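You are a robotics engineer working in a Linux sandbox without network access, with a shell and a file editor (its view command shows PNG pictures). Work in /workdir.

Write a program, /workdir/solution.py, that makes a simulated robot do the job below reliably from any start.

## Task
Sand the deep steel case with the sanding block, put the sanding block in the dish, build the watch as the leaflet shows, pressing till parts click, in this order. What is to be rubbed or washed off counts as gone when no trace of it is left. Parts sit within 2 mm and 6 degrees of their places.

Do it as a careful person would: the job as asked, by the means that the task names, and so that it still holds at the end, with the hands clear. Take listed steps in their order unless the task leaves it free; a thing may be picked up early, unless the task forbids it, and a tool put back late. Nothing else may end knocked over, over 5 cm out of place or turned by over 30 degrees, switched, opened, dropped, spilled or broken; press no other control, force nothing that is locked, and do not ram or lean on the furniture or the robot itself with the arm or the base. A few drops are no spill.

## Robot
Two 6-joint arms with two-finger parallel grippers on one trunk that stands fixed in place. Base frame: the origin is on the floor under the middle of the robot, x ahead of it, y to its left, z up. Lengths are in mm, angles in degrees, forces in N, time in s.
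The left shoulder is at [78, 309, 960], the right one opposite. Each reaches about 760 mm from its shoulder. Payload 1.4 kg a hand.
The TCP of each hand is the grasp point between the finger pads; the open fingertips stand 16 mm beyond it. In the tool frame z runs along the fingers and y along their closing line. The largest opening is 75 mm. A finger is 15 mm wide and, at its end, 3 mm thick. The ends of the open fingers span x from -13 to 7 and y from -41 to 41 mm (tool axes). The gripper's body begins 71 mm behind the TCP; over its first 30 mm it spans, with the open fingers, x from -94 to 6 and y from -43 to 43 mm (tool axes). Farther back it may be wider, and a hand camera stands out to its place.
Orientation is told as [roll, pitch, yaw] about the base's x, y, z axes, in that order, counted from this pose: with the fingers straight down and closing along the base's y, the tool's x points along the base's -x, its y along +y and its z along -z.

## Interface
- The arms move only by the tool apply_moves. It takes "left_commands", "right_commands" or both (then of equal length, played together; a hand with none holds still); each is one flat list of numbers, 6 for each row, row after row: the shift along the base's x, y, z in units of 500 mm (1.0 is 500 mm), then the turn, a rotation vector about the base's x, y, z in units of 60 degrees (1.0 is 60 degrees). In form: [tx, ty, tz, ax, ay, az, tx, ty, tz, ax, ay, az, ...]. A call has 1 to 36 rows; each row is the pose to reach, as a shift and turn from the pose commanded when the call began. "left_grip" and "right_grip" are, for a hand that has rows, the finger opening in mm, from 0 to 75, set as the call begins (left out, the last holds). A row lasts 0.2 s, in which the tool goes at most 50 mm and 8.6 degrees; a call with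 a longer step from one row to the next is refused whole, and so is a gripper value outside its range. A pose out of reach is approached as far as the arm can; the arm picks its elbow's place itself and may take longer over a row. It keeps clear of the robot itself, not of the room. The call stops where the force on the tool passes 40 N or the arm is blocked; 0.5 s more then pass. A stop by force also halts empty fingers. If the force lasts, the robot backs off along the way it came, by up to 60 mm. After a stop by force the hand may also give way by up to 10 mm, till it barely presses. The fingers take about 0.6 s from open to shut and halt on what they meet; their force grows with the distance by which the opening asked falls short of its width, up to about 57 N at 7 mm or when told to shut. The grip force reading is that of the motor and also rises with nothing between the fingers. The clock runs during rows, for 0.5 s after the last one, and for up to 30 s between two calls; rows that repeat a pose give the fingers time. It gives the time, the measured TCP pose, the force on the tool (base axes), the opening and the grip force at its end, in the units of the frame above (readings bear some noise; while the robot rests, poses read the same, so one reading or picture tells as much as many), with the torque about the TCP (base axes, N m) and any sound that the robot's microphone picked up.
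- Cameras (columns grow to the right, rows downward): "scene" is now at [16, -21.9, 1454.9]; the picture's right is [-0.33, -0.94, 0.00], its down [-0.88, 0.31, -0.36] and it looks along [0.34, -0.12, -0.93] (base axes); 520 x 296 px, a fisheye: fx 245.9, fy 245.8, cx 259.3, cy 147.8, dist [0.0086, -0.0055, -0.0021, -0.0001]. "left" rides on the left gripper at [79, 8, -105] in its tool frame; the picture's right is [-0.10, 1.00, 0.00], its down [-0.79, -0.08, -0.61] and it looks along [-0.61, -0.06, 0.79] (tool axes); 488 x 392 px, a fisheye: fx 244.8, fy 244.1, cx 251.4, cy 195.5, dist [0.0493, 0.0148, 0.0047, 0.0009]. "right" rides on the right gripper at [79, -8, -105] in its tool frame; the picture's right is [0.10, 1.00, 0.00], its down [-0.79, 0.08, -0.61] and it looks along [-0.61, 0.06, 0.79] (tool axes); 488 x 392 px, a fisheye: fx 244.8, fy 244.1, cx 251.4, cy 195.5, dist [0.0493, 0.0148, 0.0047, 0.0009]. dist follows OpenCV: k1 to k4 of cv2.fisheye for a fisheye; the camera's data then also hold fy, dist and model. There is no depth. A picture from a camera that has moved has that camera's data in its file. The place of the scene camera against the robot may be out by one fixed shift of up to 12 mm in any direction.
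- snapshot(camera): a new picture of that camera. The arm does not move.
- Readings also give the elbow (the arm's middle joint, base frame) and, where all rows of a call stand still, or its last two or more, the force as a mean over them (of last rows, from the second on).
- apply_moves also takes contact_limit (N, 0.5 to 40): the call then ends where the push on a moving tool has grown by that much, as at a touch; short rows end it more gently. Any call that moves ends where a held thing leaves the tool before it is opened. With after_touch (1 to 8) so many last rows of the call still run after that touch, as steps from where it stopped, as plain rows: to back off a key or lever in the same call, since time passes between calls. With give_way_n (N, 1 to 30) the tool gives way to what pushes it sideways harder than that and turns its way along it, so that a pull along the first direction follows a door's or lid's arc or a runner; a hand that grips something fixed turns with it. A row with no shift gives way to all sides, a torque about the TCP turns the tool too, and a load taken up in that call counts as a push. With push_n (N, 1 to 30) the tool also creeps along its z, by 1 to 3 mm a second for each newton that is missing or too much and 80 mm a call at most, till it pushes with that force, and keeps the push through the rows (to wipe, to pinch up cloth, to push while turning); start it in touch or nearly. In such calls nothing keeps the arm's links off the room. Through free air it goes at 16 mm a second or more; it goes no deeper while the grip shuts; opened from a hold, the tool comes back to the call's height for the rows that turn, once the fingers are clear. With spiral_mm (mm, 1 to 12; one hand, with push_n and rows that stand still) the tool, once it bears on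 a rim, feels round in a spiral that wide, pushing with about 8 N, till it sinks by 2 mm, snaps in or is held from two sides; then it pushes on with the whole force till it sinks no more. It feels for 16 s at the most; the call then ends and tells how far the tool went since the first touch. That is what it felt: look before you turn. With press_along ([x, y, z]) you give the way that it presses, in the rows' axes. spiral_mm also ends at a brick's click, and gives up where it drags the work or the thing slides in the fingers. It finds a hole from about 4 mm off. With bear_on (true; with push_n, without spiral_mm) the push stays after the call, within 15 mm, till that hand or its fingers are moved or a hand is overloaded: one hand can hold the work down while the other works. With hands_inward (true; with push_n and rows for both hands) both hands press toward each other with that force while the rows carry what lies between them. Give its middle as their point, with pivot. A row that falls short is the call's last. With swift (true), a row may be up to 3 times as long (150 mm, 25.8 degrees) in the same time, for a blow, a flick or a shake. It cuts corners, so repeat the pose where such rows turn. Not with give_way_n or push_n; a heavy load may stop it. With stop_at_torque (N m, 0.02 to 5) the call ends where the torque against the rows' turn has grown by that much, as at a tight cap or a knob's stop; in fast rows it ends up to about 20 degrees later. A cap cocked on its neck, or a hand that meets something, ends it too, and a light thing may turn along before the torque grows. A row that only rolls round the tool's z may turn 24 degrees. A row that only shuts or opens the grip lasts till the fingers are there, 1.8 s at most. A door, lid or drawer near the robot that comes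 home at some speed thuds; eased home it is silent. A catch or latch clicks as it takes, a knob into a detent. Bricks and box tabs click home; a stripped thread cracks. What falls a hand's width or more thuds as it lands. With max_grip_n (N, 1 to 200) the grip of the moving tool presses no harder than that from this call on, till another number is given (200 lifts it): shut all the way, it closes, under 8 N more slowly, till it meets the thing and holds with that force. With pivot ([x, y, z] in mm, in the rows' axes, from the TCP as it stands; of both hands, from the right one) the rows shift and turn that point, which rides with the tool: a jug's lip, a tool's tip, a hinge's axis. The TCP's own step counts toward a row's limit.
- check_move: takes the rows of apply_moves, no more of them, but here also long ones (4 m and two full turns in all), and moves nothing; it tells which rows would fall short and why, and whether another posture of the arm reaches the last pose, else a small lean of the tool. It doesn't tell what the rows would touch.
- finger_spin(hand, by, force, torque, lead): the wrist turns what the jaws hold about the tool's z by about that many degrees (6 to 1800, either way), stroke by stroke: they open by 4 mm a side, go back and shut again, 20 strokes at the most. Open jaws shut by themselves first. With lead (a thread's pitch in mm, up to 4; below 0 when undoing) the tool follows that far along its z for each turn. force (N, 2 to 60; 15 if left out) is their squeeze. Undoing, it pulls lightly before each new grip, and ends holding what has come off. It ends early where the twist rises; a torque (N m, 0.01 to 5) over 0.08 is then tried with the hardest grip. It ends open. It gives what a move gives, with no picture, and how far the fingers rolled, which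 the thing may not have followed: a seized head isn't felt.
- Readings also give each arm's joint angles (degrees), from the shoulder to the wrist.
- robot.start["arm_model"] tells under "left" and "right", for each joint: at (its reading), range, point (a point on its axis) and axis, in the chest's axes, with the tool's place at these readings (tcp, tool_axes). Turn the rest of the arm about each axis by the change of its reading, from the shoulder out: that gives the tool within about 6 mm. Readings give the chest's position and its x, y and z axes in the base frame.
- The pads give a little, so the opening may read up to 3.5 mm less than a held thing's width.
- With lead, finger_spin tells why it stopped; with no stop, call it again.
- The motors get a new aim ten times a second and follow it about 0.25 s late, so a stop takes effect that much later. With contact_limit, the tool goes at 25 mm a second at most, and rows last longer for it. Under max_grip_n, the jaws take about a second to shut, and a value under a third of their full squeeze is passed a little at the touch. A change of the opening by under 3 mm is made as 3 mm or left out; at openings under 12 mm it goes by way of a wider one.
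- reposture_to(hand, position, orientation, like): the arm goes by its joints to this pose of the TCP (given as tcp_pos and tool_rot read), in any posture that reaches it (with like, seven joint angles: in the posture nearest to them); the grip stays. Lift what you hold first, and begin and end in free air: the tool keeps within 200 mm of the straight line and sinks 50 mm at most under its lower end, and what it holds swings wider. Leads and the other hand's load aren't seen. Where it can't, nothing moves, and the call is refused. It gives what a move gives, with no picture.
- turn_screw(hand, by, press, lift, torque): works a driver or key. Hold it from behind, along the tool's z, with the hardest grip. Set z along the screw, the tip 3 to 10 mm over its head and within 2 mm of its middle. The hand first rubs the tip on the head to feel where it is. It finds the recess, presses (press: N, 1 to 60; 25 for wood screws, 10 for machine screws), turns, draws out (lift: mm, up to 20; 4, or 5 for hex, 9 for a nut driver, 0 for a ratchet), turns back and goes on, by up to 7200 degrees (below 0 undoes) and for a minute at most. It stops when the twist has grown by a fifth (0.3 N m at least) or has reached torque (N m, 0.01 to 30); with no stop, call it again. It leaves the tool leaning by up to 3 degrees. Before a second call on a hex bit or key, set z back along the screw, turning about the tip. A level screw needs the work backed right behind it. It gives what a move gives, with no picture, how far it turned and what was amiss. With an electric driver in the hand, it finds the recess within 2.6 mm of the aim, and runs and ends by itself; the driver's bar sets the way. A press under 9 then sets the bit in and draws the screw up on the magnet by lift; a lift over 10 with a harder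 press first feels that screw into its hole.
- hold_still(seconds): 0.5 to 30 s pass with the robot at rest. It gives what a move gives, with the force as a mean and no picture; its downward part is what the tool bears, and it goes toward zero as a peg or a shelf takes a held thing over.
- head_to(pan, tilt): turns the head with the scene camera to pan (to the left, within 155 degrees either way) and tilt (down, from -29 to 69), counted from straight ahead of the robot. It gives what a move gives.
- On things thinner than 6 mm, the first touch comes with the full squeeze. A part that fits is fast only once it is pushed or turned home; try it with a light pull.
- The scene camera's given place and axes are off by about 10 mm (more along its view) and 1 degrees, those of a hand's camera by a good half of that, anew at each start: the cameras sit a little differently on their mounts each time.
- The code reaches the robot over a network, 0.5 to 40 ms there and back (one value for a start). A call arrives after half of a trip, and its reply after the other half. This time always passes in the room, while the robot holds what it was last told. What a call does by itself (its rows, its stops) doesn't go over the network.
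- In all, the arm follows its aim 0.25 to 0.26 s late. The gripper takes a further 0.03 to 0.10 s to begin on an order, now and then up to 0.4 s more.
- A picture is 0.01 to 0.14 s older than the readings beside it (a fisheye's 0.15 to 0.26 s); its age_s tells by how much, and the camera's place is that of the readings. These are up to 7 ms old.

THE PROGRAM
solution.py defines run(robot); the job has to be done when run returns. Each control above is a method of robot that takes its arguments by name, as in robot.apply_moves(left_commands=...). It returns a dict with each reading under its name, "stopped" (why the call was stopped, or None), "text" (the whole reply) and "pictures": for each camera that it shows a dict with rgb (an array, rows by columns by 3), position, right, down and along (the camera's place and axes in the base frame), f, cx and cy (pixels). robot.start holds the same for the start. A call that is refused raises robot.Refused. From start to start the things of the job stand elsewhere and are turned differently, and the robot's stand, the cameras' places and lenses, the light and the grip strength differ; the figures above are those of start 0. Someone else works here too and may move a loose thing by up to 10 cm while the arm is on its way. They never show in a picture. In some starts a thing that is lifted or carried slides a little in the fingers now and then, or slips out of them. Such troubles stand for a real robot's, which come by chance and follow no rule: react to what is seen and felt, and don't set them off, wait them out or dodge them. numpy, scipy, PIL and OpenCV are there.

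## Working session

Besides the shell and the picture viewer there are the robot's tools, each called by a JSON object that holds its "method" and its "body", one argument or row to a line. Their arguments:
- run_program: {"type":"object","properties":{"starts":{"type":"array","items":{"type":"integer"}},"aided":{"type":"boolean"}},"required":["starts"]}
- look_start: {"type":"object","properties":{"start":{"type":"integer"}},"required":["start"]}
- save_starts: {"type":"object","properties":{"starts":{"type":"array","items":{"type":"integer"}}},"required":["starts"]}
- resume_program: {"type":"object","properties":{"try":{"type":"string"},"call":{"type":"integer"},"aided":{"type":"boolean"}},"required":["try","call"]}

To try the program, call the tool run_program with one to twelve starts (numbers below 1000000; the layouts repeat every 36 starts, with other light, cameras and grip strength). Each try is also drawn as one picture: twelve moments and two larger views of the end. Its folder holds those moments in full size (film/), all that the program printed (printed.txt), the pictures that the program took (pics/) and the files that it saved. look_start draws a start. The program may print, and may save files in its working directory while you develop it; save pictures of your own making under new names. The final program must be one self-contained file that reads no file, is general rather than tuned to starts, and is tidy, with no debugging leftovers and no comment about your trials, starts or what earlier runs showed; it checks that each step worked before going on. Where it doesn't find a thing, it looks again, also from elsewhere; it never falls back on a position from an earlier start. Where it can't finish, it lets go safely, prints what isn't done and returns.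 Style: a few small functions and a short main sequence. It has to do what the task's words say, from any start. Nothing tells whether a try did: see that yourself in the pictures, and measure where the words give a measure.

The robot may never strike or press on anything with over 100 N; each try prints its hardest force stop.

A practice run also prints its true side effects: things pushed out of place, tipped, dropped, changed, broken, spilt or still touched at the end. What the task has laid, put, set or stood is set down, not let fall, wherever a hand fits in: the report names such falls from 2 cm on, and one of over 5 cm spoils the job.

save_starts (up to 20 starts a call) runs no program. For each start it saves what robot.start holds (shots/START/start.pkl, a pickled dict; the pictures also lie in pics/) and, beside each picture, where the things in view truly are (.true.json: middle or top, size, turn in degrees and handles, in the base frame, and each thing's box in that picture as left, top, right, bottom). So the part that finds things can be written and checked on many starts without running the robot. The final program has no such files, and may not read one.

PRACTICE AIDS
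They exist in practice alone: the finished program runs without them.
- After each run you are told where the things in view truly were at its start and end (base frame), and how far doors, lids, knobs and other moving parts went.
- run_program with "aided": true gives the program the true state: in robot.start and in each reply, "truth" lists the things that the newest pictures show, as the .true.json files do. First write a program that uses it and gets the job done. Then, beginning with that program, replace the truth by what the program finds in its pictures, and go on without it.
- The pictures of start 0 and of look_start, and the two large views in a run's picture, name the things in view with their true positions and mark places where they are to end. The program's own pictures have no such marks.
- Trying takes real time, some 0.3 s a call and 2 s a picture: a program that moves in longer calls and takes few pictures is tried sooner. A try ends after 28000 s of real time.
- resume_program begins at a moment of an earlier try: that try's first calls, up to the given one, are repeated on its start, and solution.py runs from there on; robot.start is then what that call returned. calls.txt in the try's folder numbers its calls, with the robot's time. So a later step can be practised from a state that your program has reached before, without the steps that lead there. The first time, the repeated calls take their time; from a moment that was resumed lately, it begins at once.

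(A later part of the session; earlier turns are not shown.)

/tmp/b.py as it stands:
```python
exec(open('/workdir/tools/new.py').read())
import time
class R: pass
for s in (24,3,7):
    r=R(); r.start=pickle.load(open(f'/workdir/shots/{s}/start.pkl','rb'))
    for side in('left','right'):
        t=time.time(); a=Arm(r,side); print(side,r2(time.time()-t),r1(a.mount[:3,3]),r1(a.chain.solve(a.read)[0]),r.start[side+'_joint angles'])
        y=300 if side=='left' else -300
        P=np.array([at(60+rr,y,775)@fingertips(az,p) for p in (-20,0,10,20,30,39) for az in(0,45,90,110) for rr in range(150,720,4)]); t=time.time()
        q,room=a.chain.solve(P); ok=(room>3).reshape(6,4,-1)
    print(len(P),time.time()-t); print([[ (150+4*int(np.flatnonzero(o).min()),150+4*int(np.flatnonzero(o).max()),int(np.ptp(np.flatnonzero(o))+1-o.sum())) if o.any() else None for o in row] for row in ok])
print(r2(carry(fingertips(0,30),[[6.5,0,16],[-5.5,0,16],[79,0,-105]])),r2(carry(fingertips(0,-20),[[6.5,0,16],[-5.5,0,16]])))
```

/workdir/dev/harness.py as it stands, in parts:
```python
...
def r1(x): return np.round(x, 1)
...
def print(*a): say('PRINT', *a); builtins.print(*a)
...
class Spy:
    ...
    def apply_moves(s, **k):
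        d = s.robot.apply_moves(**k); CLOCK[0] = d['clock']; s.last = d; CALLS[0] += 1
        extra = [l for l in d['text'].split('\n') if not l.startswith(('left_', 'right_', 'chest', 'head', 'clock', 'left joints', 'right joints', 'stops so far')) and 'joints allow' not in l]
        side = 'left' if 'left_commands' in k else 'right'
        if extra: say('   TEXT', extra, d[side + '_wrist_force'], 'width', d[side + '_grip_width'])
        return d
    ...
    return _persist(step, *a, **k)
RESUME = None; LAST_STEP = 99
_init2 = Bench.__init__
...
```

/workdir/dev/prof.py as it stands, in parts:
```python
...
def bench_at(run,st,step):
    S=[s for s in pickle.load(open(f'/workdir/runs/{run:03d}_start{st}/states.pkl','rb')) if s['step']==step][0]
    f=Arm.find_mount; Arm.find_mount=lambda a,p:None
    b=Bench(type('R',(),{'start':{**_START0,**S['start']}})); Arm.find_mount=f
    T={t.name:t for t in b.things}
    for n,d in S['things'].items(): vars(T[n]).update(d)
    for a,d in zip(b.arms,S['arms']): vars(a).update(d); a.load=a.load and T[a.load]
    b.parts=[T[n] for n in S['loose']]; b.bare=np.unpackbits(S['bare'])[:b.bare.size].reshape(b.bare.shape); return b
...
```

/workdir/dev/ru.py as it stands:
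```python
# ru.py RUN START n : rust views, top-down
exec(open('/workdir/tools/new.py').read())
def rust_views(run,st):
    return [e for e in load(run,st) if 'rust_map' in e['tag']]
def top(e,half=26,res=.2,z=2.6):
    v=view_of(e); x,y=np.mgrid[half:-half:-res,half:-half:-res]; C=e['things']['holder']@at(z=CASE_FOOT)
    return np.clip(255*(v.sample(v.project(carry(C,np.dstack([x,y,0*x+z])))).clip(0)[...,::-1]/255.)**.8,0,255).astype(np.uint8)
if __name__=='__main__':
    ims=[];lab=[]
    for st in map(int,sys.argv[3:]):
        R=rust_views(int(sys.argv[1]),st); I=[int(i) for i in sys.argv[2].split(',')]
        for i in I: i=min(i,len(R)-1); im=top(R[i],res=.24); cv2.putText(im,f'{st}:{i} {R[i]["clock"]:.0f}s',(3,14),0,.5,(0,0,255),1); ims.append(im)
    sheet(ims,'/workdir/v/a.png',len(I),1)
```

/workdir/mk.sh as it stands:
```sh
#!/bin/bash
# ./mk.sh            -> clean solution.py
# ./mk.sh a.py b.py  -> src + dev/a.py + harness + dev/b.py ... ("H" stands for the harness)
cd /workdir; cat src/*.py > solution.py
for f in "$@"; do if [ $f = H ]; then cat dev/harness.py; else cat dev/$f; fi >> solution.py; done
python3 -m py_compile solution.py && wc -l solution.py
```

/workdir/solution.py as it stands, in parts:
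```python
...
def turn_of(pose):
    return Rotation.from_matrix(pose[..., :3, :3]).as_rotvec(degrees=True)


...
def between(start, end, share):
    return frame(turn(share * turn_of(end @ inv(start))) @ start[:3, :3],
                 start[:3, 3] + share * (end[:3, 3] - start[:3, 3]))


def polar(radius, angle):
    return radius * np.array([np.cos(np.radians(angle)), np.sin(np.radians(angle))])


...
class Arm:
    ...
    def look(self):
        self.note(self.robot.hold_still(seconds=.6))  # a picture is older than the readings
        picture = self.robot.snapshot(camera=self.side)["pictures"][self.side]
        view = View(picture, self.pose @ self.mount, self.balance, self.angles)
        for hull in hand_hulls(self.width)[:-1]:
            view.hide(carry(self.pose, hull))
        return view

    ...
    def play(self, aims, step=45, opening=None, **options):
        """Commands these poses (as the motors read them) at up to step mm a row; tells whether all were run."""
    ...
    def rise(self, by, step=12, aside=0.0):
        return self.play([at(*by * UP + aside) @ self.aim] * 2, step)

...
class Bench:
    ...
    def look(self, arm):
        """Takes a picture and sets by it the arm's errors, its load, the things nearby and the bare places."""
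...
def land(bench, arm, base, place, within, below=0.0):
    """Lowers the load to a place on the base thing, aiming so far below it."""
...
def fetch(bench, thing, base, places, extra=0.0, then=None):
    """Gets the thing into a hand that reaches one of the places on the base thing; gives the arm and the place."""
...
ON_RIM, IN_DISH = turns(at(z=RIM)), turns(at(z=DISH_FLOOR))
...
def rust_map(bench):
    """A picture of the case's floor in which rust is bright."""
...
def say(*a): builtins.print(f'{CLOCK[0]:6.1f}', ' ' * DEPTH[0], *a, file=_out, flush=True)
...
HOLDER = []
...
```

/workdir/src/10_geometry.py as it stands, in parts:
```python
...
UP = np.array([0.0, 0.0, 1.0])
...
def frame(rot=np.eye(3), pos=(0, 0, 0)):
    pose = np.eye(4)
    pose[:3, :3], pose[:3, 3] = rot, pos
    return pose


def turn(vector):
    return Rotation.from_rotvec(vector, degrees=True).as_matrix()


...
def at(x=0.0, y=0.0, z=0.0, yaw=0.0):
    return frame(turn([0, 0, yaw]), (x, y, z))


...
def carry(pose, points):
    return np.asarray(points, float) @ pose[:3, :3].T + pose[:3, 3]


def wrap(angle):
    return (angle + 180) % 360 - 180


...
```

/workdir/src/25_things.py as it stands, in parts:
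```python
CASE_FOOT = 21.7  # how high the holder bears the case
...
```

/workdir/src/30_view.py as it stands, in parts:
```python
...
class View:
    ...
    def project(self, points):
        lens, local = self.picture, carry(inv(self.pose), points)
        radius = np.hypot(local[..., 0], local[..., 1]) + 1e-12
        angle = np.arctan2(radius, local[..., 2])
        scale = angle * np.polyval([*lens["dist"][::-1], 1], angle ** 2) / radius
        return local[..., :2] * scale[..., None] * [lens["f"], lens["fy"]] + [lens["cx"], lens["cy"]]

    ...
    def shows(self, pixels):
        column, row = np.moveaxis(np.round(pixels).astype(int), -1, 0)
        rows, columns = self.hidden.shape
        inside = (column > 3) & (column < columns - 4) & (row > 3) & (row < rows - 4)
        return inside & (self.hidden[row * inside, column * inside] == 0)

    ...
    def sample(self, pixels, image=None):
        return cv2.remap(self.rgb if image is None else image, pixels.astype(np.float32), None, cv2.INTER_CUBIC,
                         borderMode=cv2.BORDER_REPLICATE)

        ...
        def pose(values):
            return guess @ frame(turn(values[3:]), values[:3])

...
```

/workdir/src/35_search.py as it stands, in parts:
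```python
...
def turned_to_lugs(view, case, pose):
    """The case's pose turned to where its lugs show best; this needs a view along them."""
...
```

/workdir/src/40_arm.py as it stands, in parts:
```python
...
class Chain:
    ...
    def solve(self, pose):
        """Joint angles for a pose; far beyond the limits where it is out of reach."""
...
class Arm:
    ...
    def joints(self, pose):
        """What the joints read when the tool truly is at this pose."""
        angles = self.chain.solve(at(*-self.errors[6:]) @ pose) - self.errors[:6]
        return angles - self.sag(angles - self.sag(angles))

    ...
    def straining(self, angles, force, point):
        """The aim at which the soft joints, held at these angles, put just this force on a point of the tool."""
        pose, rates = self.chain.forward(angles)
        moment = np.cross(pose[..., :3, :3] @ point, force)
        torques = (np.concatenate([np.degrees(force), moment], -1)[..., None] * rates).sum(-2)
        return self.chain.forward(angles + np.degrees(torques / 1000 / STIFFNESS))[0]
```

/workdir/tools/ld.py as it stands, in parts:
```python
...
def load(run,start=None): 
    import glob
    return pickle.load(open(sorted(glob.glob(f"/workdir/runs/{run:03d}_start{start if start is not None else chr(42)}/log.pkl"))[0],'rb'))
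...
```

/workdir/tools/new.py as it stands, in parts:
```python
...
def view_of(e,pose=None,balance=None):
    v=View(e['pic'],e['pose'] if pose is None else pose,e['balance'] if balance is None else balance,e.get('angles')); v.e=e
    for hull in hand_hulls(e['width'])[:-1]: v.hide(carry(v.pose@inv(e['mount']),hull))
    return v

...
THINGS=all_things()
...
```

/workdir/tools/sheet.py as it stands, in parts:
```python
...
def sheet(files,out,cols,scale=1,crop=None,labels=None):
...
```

View /workdir/v/a.png

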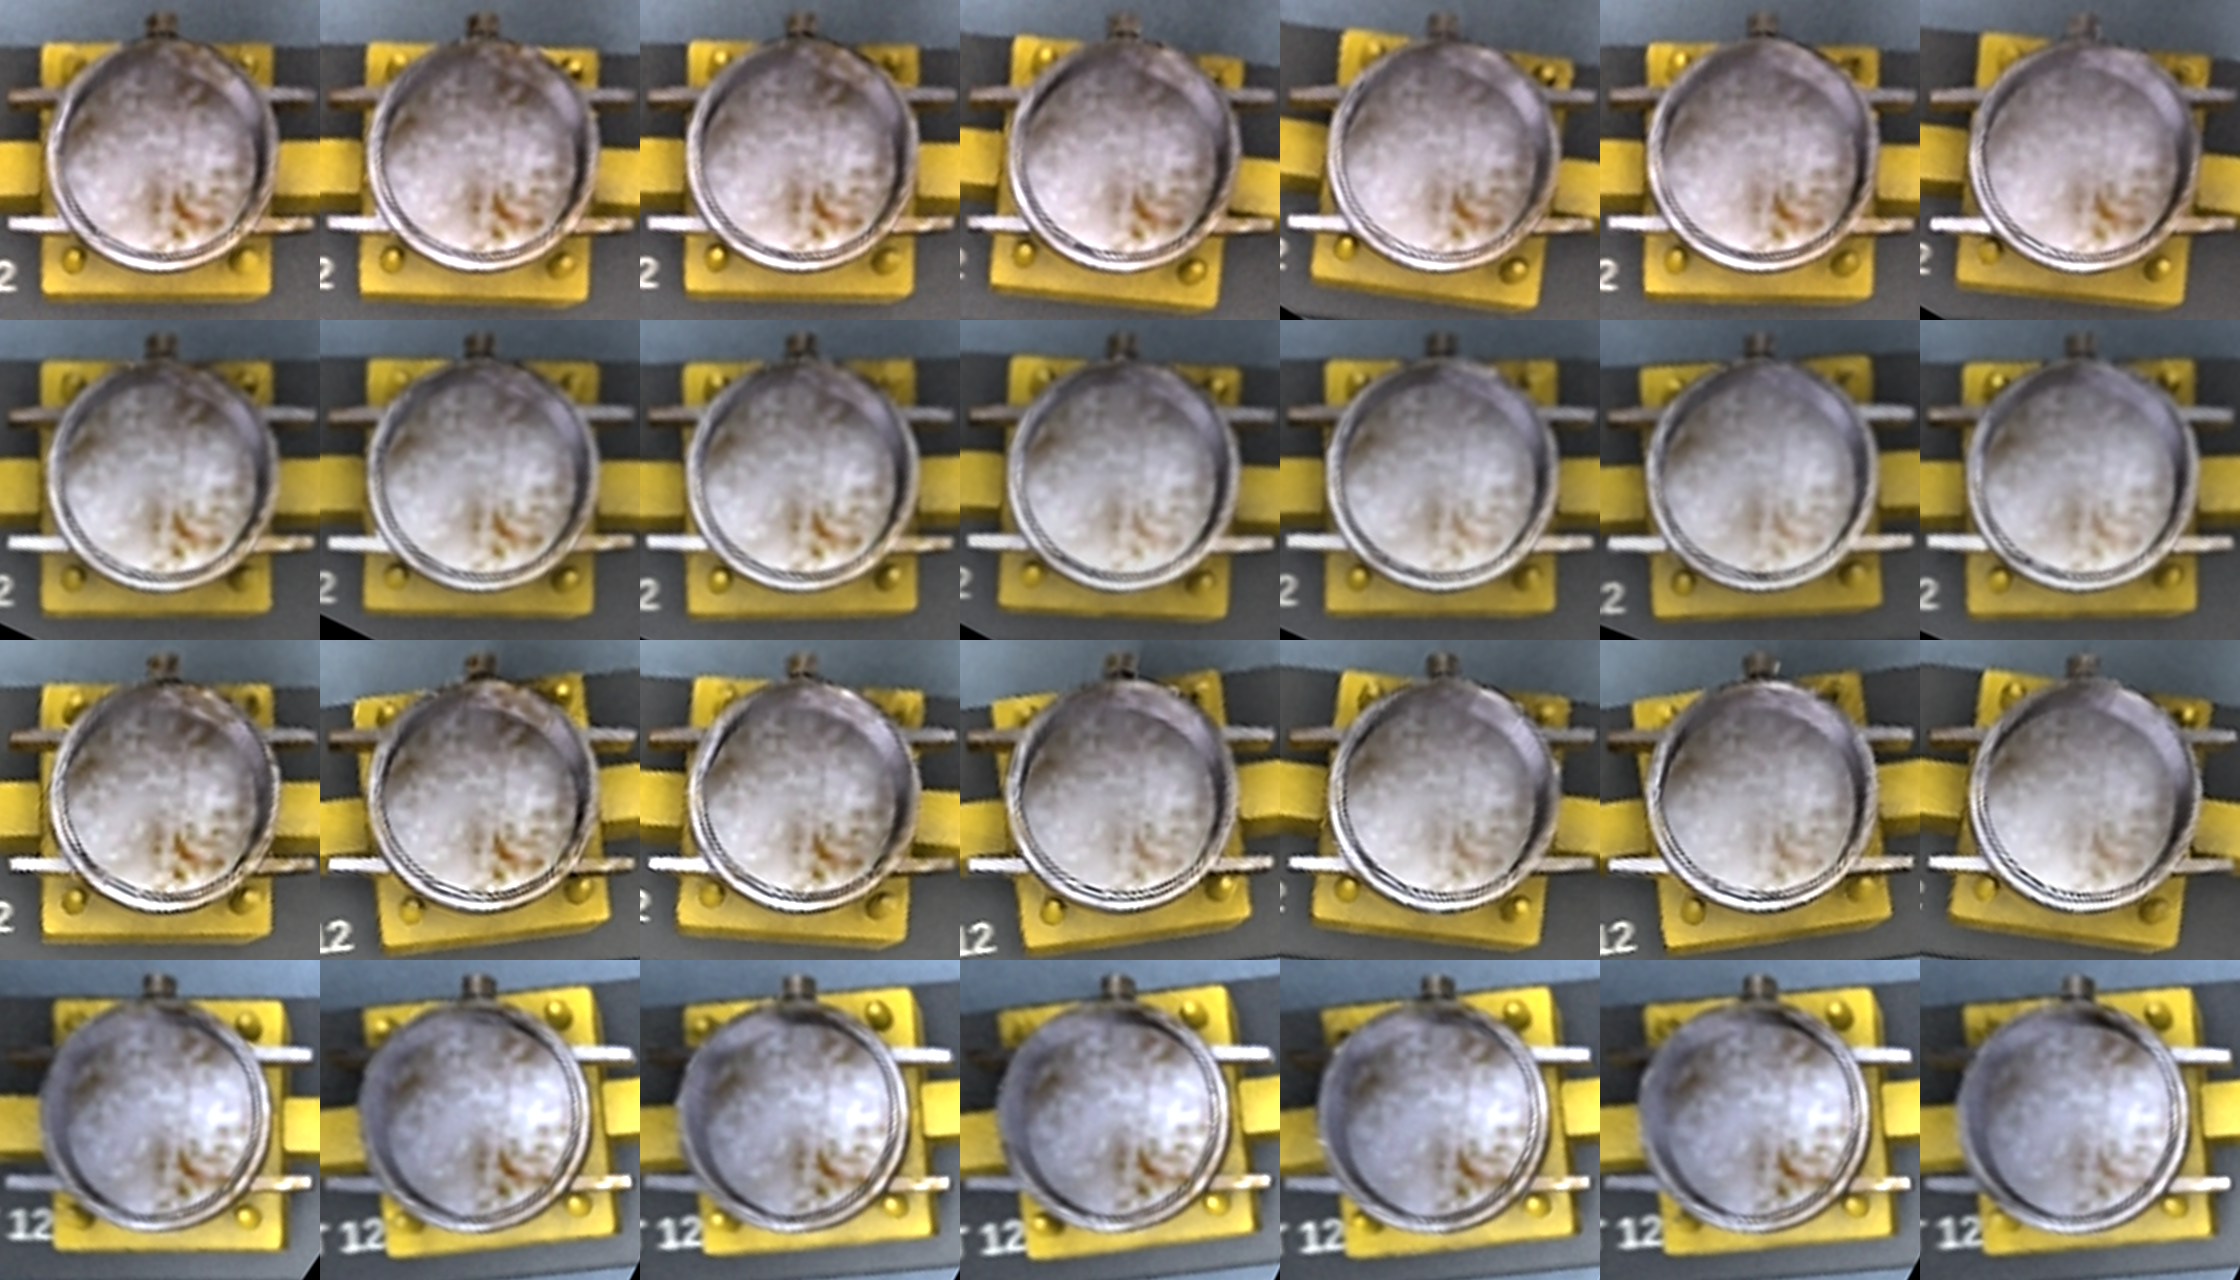

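```bash
cd /workdir; cat > dev/ru2.py <<'E'
__name__='x'; exec(open('/workdir/dev/ru.py').read())
X,Y=np.mgrid[20:-20:-.25,20:-20:-.25]; RAD=np.hypot(X,Y); AZ=np.degrees(np.arctan2(Y,X))
def rmap(e,yaw=None):
    v=view_of(e); C=turned_to_lugs(v,THINGS['case'],e['things']['holder']@at(z=CASE_FOOT))
    eye=carry(inv(C),v.pose[:3,3]); px=v.project(carry(C,np.dstack([X,Y,0*X+2.6])))
    m=(v.shows(px)&(RAD<17.5)&(norm(np.dstack([X,Y])+eye[:2]*8.7/eye[2],axis=2)<17.3)).astype(np.float32)
    im=np.log(cv2.GaussianBlur(v.sample(px),(0,0),2).clip(1)); c=im[...,0]-2*im[...,2]+.5*im[...,1]
    return m*(c-cv2.GaussianBlur(c*m,(0,0),10)/(cv2.GaussianBlur(m,(0,0),10)+1e-6)),m
def aligned(a,ref):
    s=fftconvolve(ref,a[::-1,::-1],'same')[72:89,72:89]; i,j=np.unravel_index(s.argmax(),s.shape); return np.roll(a,(i-8,j-8),(0,1))
if __name__=='x' and len(sys.argv)>2:
  ims=[]
  for st in map(int,sys.argv[2:]):
    R=rust_views(int(sys.argv[1]),st); M=[rmap(e)[0] for e in R]; clean=np.mean(M[-10:],0); ref=M[0]-clean
    for g in ([0],[1],[2,3,4],[5,6,7,8],[9,10,11,12],range(13,20),range(20,28),range(28,36),range(36,46),range(46,60)):
        d=np.mean([M[i] for i in g],0)-clean; ims.append(cv2.resize(np.clip(128+d*(900 if g[0]<2 else 1800),0,255).astype(np.uint8),(240,240))[...,None].repeat(3,2))
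    for k in range(0,360,45):
        s=(abs(wrap(AZ-k))<25)&(RAD>5)&(RAD<15.5); print(st,k,' '.join(f'{100*((m-clean)*ref)[s].sum()/(ref**2)[s].sum():.0f}' for m in M[:14]+[np.mean(M[i:i+4],0) for i in range(14,74,4)]))
  sheet(ims,'/workdir/v/a.png',5,1)
E
python3 dev/ru2.py 33 159 150
```

```text
159 0 100 76 86 66 70 69 77 78 79 68 25 65 89 63 57 48 52 44 37 24 20 21 22 21 15 16 9 3 2
159 45 100 92 81 65 70 78 78 66 81 68 -75 68 62 63 56 58 38 29 17 19 13 14 15 10 10 8 13 -16 6
159 90 100 96 86 76 79 72 89 80 82 63 -37 63 86 76 68 57 44 27 13 14 13 13 13 11 6 9 7 -2 2
159 135 100 66 50 51 45 52 50 49 64 52 31 30 32 42 31 27 19 10 -0 1 0 1 -2 1 -0 1 -2 7 -2
159 180 100 31 26 17 23 17 23 15 25 16 -1 10 39 38 27 16 15 10 2 4 1 4 2 3 1 1 1 1 -0
159 225 100 58 58 48 54 50 57 46 26 22 -1 21 37 35 31 25 17 16 10 12 8 9 7 5 3 3 4 -0 1
159 270 100 57 57 46 45 49 49 43 38 36 11 35 62 56 47 35 31 28 9 11 5 8 7 9 5 6 4 2 -0
159 315 100 66 66 56 68 58 62 61 65 54 39 57 92 53 48 38 45 42 30 23 19 20 17 19 14 17 7 6 -2
150 0 100 78 83 76 76 77 71 63 75 63 58 63 50 56 34 26 20 13 -1 -0 -0 -0 -2 3 1 2 2 1 2
150 45 100 126 135 124 115 120 128 101 128 105 119 110 96 115 46 50 35 24 18 12 11 7 1 -0 -1 -2 -1 1 -0
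150 90 100 99 95 95 96 93 93 72 95 84 89 83 75 86 46 44 34 18 18 13 10 8 2 2 1 -1 -1 2 0
150 135 100 66 72 76 56 58 60 38 54 39 51 50 34 49 18 15 11 12 6 6 8 2 -1 -1 1 -1 1 1 1
150 180 100 27 17 20 12 10 10 6 6 3 8 6 4 5 1 -0 0 1 0 1 0 0 -1 0 0 -0 -0 0 0
150 225 100 31 25 27 14 13 12 4 7 4 7 5 2 4 -1 -1 -1 -0 -1 -0 -0 -0 -1 0 0 0 0 0 -0
150 270 100 58 57 59 52 49 50 23 44 25 42 41 18 38 21 13 14 9 5 3 3 5 5 -0 -0 -1 -1 2 0
150 315 100 72 62 64 63 61 60 47 52 42 36 35 28 38 22 13 7 5 -5 -3 -2 -2 -3 1 -2 1 -2 -2 1
```

View /workdir/v/a.png

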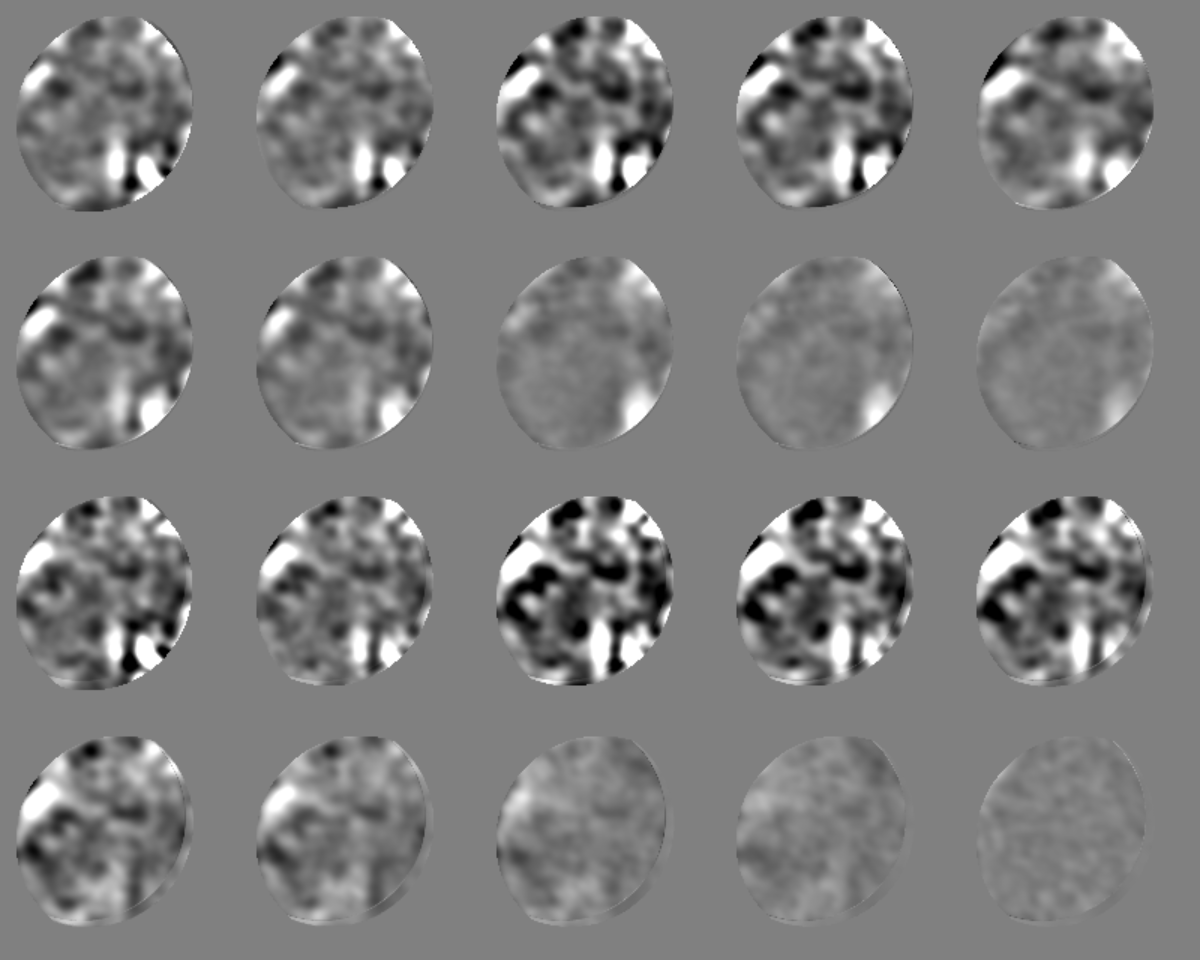

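```bash
cd /workdir; sed -n '62,74p' runs/033_start159/calls.txt | cut -c1-260; python3 - <<'E'
import numpy as np
R=np.load('/workdir/dev/o3.npy'); np.set_printoptions(linewidth=200,suppress=True,precision=2)
# start,view,buckle,score,q,lk,shown,vis,sharp,ex,ey,ez,eyaw
good=(np.hypot(R[:,9],R[:,10])<6)&(abs(R[:,12])<6); far=(np.hypot(R[:,9],R[:,10])>25)
for name,S in (('now',R[:,3]),('b',np.sqrt(R[:,4])*R[:,5]*R[:,6]**.3),('c',R[:,4]**.7*R[:,5]**.7*R[:,6]**.3)):
  for bk in (0,1):
    T=[];F=[];W=0
    for key in {tuple(r) for r in R[R[:,2]==bk][:,:2]}:
        m=(R[:,0]==key[0])&(R[:,1]==key[1])&(R[:,2]==bk); t=S[m&good].max(initial=0); f=S[m&far].max(initial=0); w=S[m&~far&~good].max(initial=0)
        if R[m][0,7]>.9 and R[m][0,8]>.45: T.append(t); W+=w>t+.02
        F.append(f)
    print(name,bk,len(T),'true',np.percentile(T,[0,5,10,25,50]),'false',np.sort(F)[-6:],'wrong wins',W)
E
```

```text
62 167.6 s snapshot
63 169.4 s apply_moves
64 177.2 s apply_moves
65 184.9 s apply_moves
66 192.6 s apply_moves
67 200.3 s apply_moves
68 208.0 s apply_moves
69 215.8 s apply_moves
70 217.1 s apply_moves
71 218.6 s apply_moves
72 219.7 s apply_moves
73 220.8 s apply_moves
74 222.0 s hold_still
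now 0 25 true [0.   0.07 0.37 0.53 0.58] false [0.35 0.36 0.36 0.4  0.41 0.43] wrong wins 3
now 1 19 true [0.   0.3  0.37 0.47 0.62] false [0.25 0.26 0.26 0.27 0.3  0.34] wrong wins 1
b 0 25 true [0.   0.09 0.48 0.59 0.64] false [0.32 0.37 0.39 0.4  0.45 0.45] wrong wins 3
b 1 19 true [0.   0.31 0.39 0.51 0.63] false [0.28 0.29 0.29 0.34 0.38 0.45] wrong wins 1
c 0 25 true [0.   0.08 0.44 0.57 0.63] false [0.33 0.39 0.4  0.4  0.45 0.45] wrong wins 3
c 1 19 true [0.   0.32 0.43 0.48 0.64] false [0.27 0.28 0.28 0.33 0.34 0.41] wrong wins 1
```

```bash
cd /workdir; cat > /tmp/a.py <<'E'
__name__='x'; exec(open('/workdir/dev/prof.py').read())
for st,i,yaw in ((146,47,-53.5),(168,20,30.5),(168,121,61.5),(168,101,37.5),(146,58,-12),(159,14,.5)):
    b=bench_at(33,st,3); e=load(33,st)[i]; arm=b.arms[e['side']=='right']; arm.errors=e['errors']; arm.held=e['held']; rim=b.holder.pose@at(z=33,yaw=yaw)
    phases = np.linspace(0, 2 * np.pi, 8, endpoint=False); offsets = np.c_[5 * np.sin(phases), -11 * np.cos(phases), 0 * phases]; headings = np.c_[5 * np.cos(phases), 11 * np.sin(phases), 0 * phases]
    Q=[]
    for offset, heading in zip(offsets, headings):
        pose = rim @ frame(turn([0, .3 * offset[0], 0]), offset) @ inv(arm.held); push = 9 * (.33 * rim[:3, :3] @ heading / norm(heading) - UP)
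        Q.append(arm.chain.solve(arm.straining(arm.joints(pose), push, arm.held[:3, 3])))
    print(st,e['side'],r1(e['angles']),'min',r1(np.min(Q,0)),'max',r1(np.max(Q,0)))
print(arm.chain.limits.T)
E
python3 /tmp/a.py; grep -h "meet the robot" runs/0[12]*/log.txt runs/032*/log.txt runs/0*/printed.txt | wc -l
```

```text
146 left [ 33.6  68.4  38.   54.9  82.8 -22.9] min [ 31.8  67.3  17.4  51.4  79.3 -24.5] max [ 35.2  82.8  49.5  68.   86.4 -21.8]
168 right [44.4 69.1 37.5 50.  92.5 18. ] min [42.6 68.1 17.5 47.5 89.7 16.4] max [999. 999. 999. 999. 999. 999.]
168 right [ 43.6  66.5  41.   48.5  81.7 -12.3] min [ 41.6  66.7  22.1  45.4  79.4 -13.8] max [999. 999. 999. 999. 999. 999.]
168 right [44.5 66.4 42.2 46.8 90.9 11.6] min [42.5 65.3 29.8 44.3 87.7  9.6] max [46.3 77.  53.8 58.3 94.6 12.6]
146 left [33.9 65.4 44.5 50.2 94.3 17.4] min [32.1 64.5 35.1 45.9 91.5 15.7] max [35.9 74.5 54.3 61.1 97.6 19. ]
159 right [41.9 63.3 47.7 51.5 98.7 42.5] min [40.2 63.1 38.2 48.5 95.3 41.2] max [ 43.6  72.2  56.7  61.2 102.7  43.2]
[[-148.  -88.    2.  -88.    2. -118.]
 [ 173.  118.  175.   88.  178.  118.]]
20
```

```bash
cd /workdir; cat > dev/x4.py <<'E'

def rub(arm, rim, force, centre, tilt, roll, amp, calls):
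    point = arm.held[:3, 3]
    def pose(y):
        return rim @ at(centre[0], centre[1] + y) @ frame(turn([-tilt[1] - roll * y / amp, tilt[0], 0])) @ inv(arm.held)
    def aim(y, drag, bias):
        return arm.straining(arm.joints(pose(y)), rim[:3, :3] @ [bias[0], bias[1] + .33 * force * drag, -force], point)
    def off(): return carry(inv(rim) @ arm.pose, point)
    touch, bias, side, ends = arm.aim, {1: np.zeros(2), -1: np.zeros(2)}, 1, []
    ok = arm.play([arm.straining(arm.angles, -force * UP, point)], 12) and arm.play([aim(0, 0, (0, 0))] * 2, 8)
    for call in range(calls):
        if not ok: break
        aims, last = [], arm.aim
        for k in range(7):
            end = aim(side * amp, side, bias[side]); aims += [between(last, end, s) for s in (.25, .5, .75, 1, 1)]; last = end; side = -side
        ok = arm.play(aims, 48)
        miss = np.array([centre[0], centre[1] - side * amp]) - off()[:2]; bias[-side] = np.clip(bias[-side] + .1 * miss, -3, 3)
        ends.append(f'{r1(off())}{r1(turn_of(inv(rim) @ arm.pose @ arm.held))[:2]}')
    arm.look(); S = SPY[0].seen; c = S.get('deep steel case', {}); b = S.get('sanding block', {})
    say('RUB', force, centre, tilt, *ends, 'bias', r1(bias[1]), r1(bias[-1]), 'F', SPY[0].last[arm.side + '_wrist_force'], 'case t', c.get('tilt'), c.get('yaw'), 'block t', b.get('tilt'))
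    arm.play([aim(0, 0, (0, 0))] * 2, 12); arm.play([touch], 12); arm.rise(15)

def sand(bench):
    FAR = at(25) @ ON_RIM
    arm, place = fetch(bench, bench.block, bench.case, FAR, 0.0)
    place = at(-25) @ place
    var = {(470, 50): 0, (470, 100): 1, (420, 100): 2, (520, 0): 3}[tuple(int(round(v)) for v in HOLDER[0][:2])]
    rust_map(bench)
    for k in range(12):
        s = (-1) ** k; d = polar(1, [0, 180, 90, 270][k % 4])
        land(bench, arm, bench.case, place, (2, 2, 4), 1.5)
        rub(arm, bench.case.pose @ place, *[(7, (4 * s, 0), (3 * s, 0), 4, 14), (12, (4 * s, 0), (3 * s, 0), 4, 14),
            (8, r1(d * (4, 12)), r1(4 * d), 0, 9), (8, (0, 0), (0, 0), 4, 14)][var], 4)
        rust_map(bench)
E
./mk.sh x4.py H; echo "LAST_STEP=3" >> solution.py
```

```text
1683 solution.py
```

```bash
cd /workdir; python3 - <<'E'
s=open('dev/harness.py').read()
s=s.replace("        d = s.robot.apply_moves(**k); CLOCK[0]","        if CLOCK[0] > CLOCK_LIMIT: raise RuntimeError('clock limit')\n        d = s.robot.apply_moves(**k); CLOCK[0]").replace("RESUME = None; LAST_STEP = 99","RESUME = None; LAST_STEP = 99; CLOCK_LIMIT = 2600")
open('dev/harness.py','w').write(s)
E
./mk.sh x4.py H; echo "LAST_STEP=3; CLOCK_LIMIT=1100" >> solution.py
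```

```text
1684 solution.py
```

{"method": "run_program", "body": {
  "starts": [195,204,186,182],
  "aided": true
}}

```text
start 195: the program ran to its end; ended at 1026 s after 392 calls; force stops 0; side effects: none; picture: runs/034_start195/film.png
truly, at the start (base frame, mm): sanding block middle [324.0, -31.0, 751.0], turned 71.0 degrees; deep steel case middle [472.0, 50.0, 768.0], turned -90.0 degrees; dish top [480.0, -175.0, 744.0], turned -90.0 degrees; movement ring middle [484.0, 259.0, 759.0], turned -93.0 degrees; dial movement middle [481.0, 189.0, 760.0], turned -163.0 degrees; domed watch glass middle [428.0, 262.0, 759.0], turned -93.0 degrees; fluted bezel middle [425.0, 192.0, 760.0], turned -93.0 degrees; buckle strap middle [372.0, 36.0, 742.0], turned 164.0 degrees; tail strap middle [373.0, -201.0, 759.0], turned -79.0 degrees; strap rest middle [351.0, -206.0, 748.0], turned -79.0 degrees; dish middle [480.0, -175.0, 747.0], turned -90.0 degrees; watch parts board middle [455.0, 226.0, 749.0], turned -93.0 degrees; watch leaflet middle [642.0, 79.0, 873.0], turned -87.0 degrees; red tin middle [390.0, -395.0, 752.0], turned -80.0 degrees
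truly, at the end (base frame, mm): sanding block middle [321.0, -52.0, 751.0], turned 30.0 degrees; deep steel case middle [472.0, 51.0, 768.0], turned -85.0 degrees; dish top [480.0, -175.0, 744.0], turned -90.0 degrees; movement ring middle [484.0, 259.0, 759.0], turned -93.0 degrees; dial movement middle [481.0, 189.0, 760.0], turned -163.0 degrees; domed watch glass middle [428.0, 262.0, 759.0], turned -93.0 degrees; fluted bezel middle [425.0, 192.0, 760.0], turned -93.0 degrees; buckle strap middle [372.0, 36.0, 742.0], turned 164.0 degrees; tail strap middle [373.0, -201.0, 759.0], turned -79.0 degrees; red tin middle [390.0, -395.0, 752.0], turned -80.0 degrees; parcel box left front ear middle [369.0, -492.0, 741.0], turned to -0.0 degrees (shut 90.0, open 0.0); parcel box inner wall middle [322.0, -620.0, 741.0], turned to 0.0 degrees (shut 90.0, open 0.0); parcel box left side middle [461.0, -492.0, 741.0], turned to 0.0 degrees (shut 90.0, open 0.0); parcel box wall top middle [346.0, -620.0, 741.0], turned to -0.0 degrees (shut 90.0, open 0.0); strap rest middle [351.0, -206.0, 748.0], turned -79.0 degrees; parcel box front wall middle [371.0, -620.0, 741.0], turned to -0.0 degrees (shut 90.0, open 0.0)
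truly, parts that move: parcel box left front ear turns from 90 (shut) to 0 (open) degrees: -0 at the start, -0 to -0 on the way, -0 at the end; parcel box left side turns from 90 (shut) to 0 (open) degrees: 0 at the start, 0 to 0 on the way, 0 at the end; parcel box inner wall turns from 90 (shut) to 0 (open) degrees: 0 at the start, 0 to 0 on the way, 0 at the end; parcel box wall top turns from 90 (shut) to 0 (open) degrees: -0 at the start, -0 to -0 on the way, -0 at the end; parcel box front wall turns from 90 (shut) to 0 (open) degrees: -0 at the start, -0 to -0 on the way, -0 at the end

start 204: the program ran to its end; ended at 1047 s after 388 calls; force stops 0; side effects: none; picture: runs/034_start204/film.png
truly, at the start (base frame, mm): sanding block middle [349.0, 115.0, 751.0], turned -127.0 degrees; deep steel case middle [472.0, 100.0, 768.0], turned -90.0 degrees; dish top [480.0, -125.0, 744.0], turned -90.0 degrees; movement ring middle [416.0, 302.0, 759.0], turned -120.0 degrees; dial movement middle [381.0, 241.0, 760.0], turned 170.0 degrees; domed watch glass middle [367.0, 330.0, 759.0], turned -120.0 degrees; fluted bezel middle [332.0, 269.0, 760.0], turned -120.0 degrees; buckle strap middle [321.0, -181.0, 742.0], turned 14.0 degrees; tail strap middle [347.0, -25.0, 759.0], turned -92.0 degrees; strap rest middle [325.0, -25.0, 748.0], turned -92.0 degrees; watch parts board middle [374.0, 285.0, 749.0], turned -120.0 degrees; dish middle [480.0, -125.0, 747.0], turned -90.0 degrees; red tin middle [390.0, -345.0, 752.0], turned -80.0 degrees; watch leaflet middle [655.0, 77.0, 873.0], turned -94.0 degrees
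truly, at the end (base frame, mm): sanding block middle [343.0, 90.0, 751.0], turned -119.0 degrees; deep steel case middle [472.0, 101.0, 768.0], turned -82.0 degrees; dish top [480.0, -125.0, 744.0], turned -90.0 degrees; movement ring middle [416.0, 302.0, 759.0], turned -120.0 degrees; dial movement middle [381.0, 241.0, 760.0], turned 170.0 degrees; domed watch glass middle [367.0, 330.0, 759.0], turned -120.0 degrees; fluted bezel middle [332.0, 269.0, 760.0], turned -120.0 degrees; buckle strap middle [321.0, -181.0, 742.0], turned 14.0 degrees; tail strap middle [347.0, -25.0, 759.0], turned -92.0 degrees; parcel box left front ear middle [369.0, -442.0, 741.0], turned to -0.0 degrees (shut 90.0, open 0.0); red tin middle [390.0, -345.0, 752.0], turned -80.0 degrees; parcel box inner wall middle [321.0, -570.0, 741.0], turned to 0.0 degrees (shut 90.0, open 0.0); watch parts board middle [374.0, 285.0, 749.0], turned -120.0 degrees; parcel box wall top middle [346.0, -570.0, 741.0], turned to -0.0 degrees (shut 90.0, open 0.0); parcel box front wall middle [371.0, -570.0, 741.0], turned to -0.0 degrees (shut 90.0, open 0.0); parcel box left side middle [461.0, -442.0, 741.0], turned to 0.0 degrees (shut 90.0, open 0.0)
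truly, parts that move: parcel box left front ear turns from 90 (shut) to 0 (open) degrees: -0 at the start, -0 to -0 on the way, -0 at the end; parcel box left side turns from 90 (shut) to 0 (open) degrees: 0 at the start, 0 to 0 on the way, 0 at the end; parcel box inner wall turns from 90 (shut) to 0 (open) degrees: 0 at the start, 0 to 0 on the way, 0 at the end; parcel box wall top turns from 90 (shut) to 0 (open) degrees: -0 at the start, -0 to -0 on the way, -0 at the end; parcel box front wall turns from 90 (shut) to 0 (open) degrees: -0 at the start, -0 to -0 on the way, -0 at the end

start 186: the program ran to its end; ended at 980 s after 385 calls; force stops 0; side effects: none; picture: runs/034_start186/film.png
truly, at the start (base frame, mm): sanding block middle [354.0, 69.0, 751.0], turned 73.0 degrees; deep steel case middle [422.0, 100.0, 768.0], turned -90.0 degrees; dish top [430.0, -125.0, 744.0], turned -90.0 degrees; movement ring middle [400.0, 319.0, 759.0], turned -122.0 degrees; dial movement middle [363.0, 260.0, 760.0], turned 168.0 degrees; domed watch glass middle [353.0, 349.0, 759.0], turned -122.0 degrees; fluted bezel middle [316.0, 289.0, 760.0], turned -122.0 degrees; buckle strap middle [237.0, -81.0, 748.0], turned 96.0 degrees; tail strap middle [322.0, -91.0, 759.0], turned -122.0 degrees; strap rest middle [303.0, -81.0, 748.0], turned -122.0 degrees; watch parts board middle [358.0, 304.0, 749.0], turned -122.0 degrees; dish middle [430.0, -125.0, 747.0], turned -90.0 degrees; red tin middle [340.0, -345.0, 752.0], turned -80.0 degrees; watch leaflet middle [629.0, 94.0, 873.0], turned -80.0 degrees; strap carton middle [460.0, -350.0, 749.0], turned -6.0 degrees
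truly, at the end (base frame, mm): sanding block middle [338.0, 27.0, 751.0], turned -150.0 degrees; deep steel case middle [422.0, 99.0, 768.0], turned -91.0 degrees; dish top [430.0, -125.0, 744.0], turned -90.0 degrees; movement ring middle [400.0, 319.0, 759.0], turned -122.0 degrees; dial movement middle [363.0, 260.0, 760.0], turned 168.0 degrees; domed watch glass middle [353.0, 349.0, 759.0], turned -122.0 degrees; fluted bezel middle [316.0, 289.0, 760.0], turned -122.0 degrees; buckle strap middle [237.0, -81.0, 748.0], turned 96.0 degrees; tail strap middle [322.0, -91.0, 759.0], turned -122.0 degrees; parcel box left front ear middle [319.0, -442.0, 741.0], turned to -0.0 degrees (shut 90.0, open 0.0); red tin middle [340.0, -345.0, 752.0], turned -80.0 degrees; parcel box inner wall middle [271.0, -570.0, 741.0], turned to 0.0 degrees (shut 90.0, open 0.0); parcel box wall top middle [296.0, -570.0, 741.0], turned to -0.0 degrees (shut 90.0, open 0.0); watch parts board middle [358.0, 304.0, 749.0], turned -122.0 degrees; parcel box left side middle [411.0, -442.0, 741.0], turned to 0.0 degrees (shut 90.0, open 0.0); parcel box front wall middle [321.0, -570.0, 741.0], turned to -0.0 degrees (shut 90.0, open 0.0)
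truly, parts that move: parcel box left front ear turns from 90 (shut) to 0 (open) degrees: -0 at the start, -0 to -0 on the way, -0 at the end; parcel box left side turns from 90 (shut) to 0 (open) degrees: 0 at the start, 0 to 0 on the way, 0 at the end; parcel box wall top turns from 90 (shut) to 0 (open) degrees: -0 at the start, -0 to -0 on the way, -0 at the end; parcel box inner wall turns from 90 (shut) to 0 (open) degrees: 0 at the start, 0 to 0 on the way, 0 at the end; parcel box front wall turns from 90 (shut) to 0 (open) degrees: -0 at the start, -0 to -0 on the way, -0 at the end; parcel box left back ear turns from 90 (shut) to 0 (open) degrees: 0 at the start, 0 to 0 on the way, 0 at the end

start 182: the program ran to its end; ended at 877 s after 361 calls; force stops 0; side effects: none; picture: runs/034_start182/film.png
truly, at the start (base frame, mm): sanding block middle [527.0, 132.0, 751.0], turned -154.0 degrees; deep steel case middle [522.0, 0.0, 768.0], turned -90.0 degrees; dish top [530.0, -225.0, 744.0], turned -90.0 degrees; movement ring middle [427.0, 187.0, 759.0], turned -83.0 degrees; dial movement middle [435.0, 118.0, 760.0], turned -153.0 degrees; domed watch glass middle [371.0, 181.0, 759.0], turned -83.0 degrees; fluted bezel middle [379.0, 111.0, 760.0], turned -83.0 degrees; buckle strap middle [348.0, -33.0, 742.0], turned 80.0 degrees; tail strap middle [428.0, -255.0, 759.0], turned -87.0 degrees; watch parts board middle [403.0, 149.0, 749.0], turned -83.0 degrees; strap rest middle [406.0, -257.0, 748.0], turned -87.0 degrees; dish middle [530.0, -225.0, 747.0], turned -90.0 degrees
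truly, at the end (base frame, mm): sanding block middle [423.0, 11.0, 751.0], turned 60.0 degrees; deep steel case middle [522.0, -1.0, 768.0], turned -92.0 degrees; dish top [530.0, -225.0, 744.0], turned -90.0 degrees; movement ring middle [427.0, 187.0, 759.0], turned -83.0 degrees; dial movement middle [435.0, 118.0, 760.0], turned -153.0 degrees; domed watch glass middle [371.0, 181.0, 759.0], turned -83.0 degrees; fluted bezel middle [379.0, 111.0, 760.0], turned -83.0 degrees; buckle strap middle [348.0, -33.0, 742.0], turned 80.0 degrees; tail strap middle [428.0, -255.0, 759.0], turned -87.0 degrees; red tin middle [440.0, -445.0, 752.0], turned -80.0 degrees; strap rest middle [406.0, -257.0, 748.0], turned -87.0 degrees; parcel box left front ear middle [418.0, -542.0, 741.0], turned to -0.0 degrees (shut 90.0, open 0.0); parcel box left side middle [511.0, -542.0, 741.0], turned to 0.0 degrees (shut 90.0, open 0.0); parcel box inner wall middle [371.0, -670.0, 741.0], turned to 0.0 degrees (shut 90.0, open 0.0); strap carton middle [560.0, -450.0, 749.0], turned -6.0 degrees; parcel box wall top middle [396.0, -670.0, 741.0], turned to -0.0 degrees (shut 90.0, open 0.0)
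truly, parts that move: parcel box left front ear turns from 90 (shut) to 0 (open) degrees: -0 at the start, -0 to -0 on the way, -0 at the end; parcel box left side turns from 90 (shut) to 0 (open) degrees: 0 at the start, 0 to 0 on the way, 0 at the end; parcel box inner wall turns from 90 (shut) to 0 (open) degrees: 0 at the start, 0 to 0 on the way, 0 at the end; parcel box wall top turns from 90 (shut) to 0 (open) degrees: -0 at the start, -0 to -0 on the way, -0 at the end; parcel box front wall turns from 90 (shut) to 0 (open) degrees: -0 at the start, -0 to -0 on the way, -0 at the end; parcel box left back ear turns from 90 (shut) to 0 (open) degrees: 0 at the start, 0 to 0 on the way, 0 at the end
```

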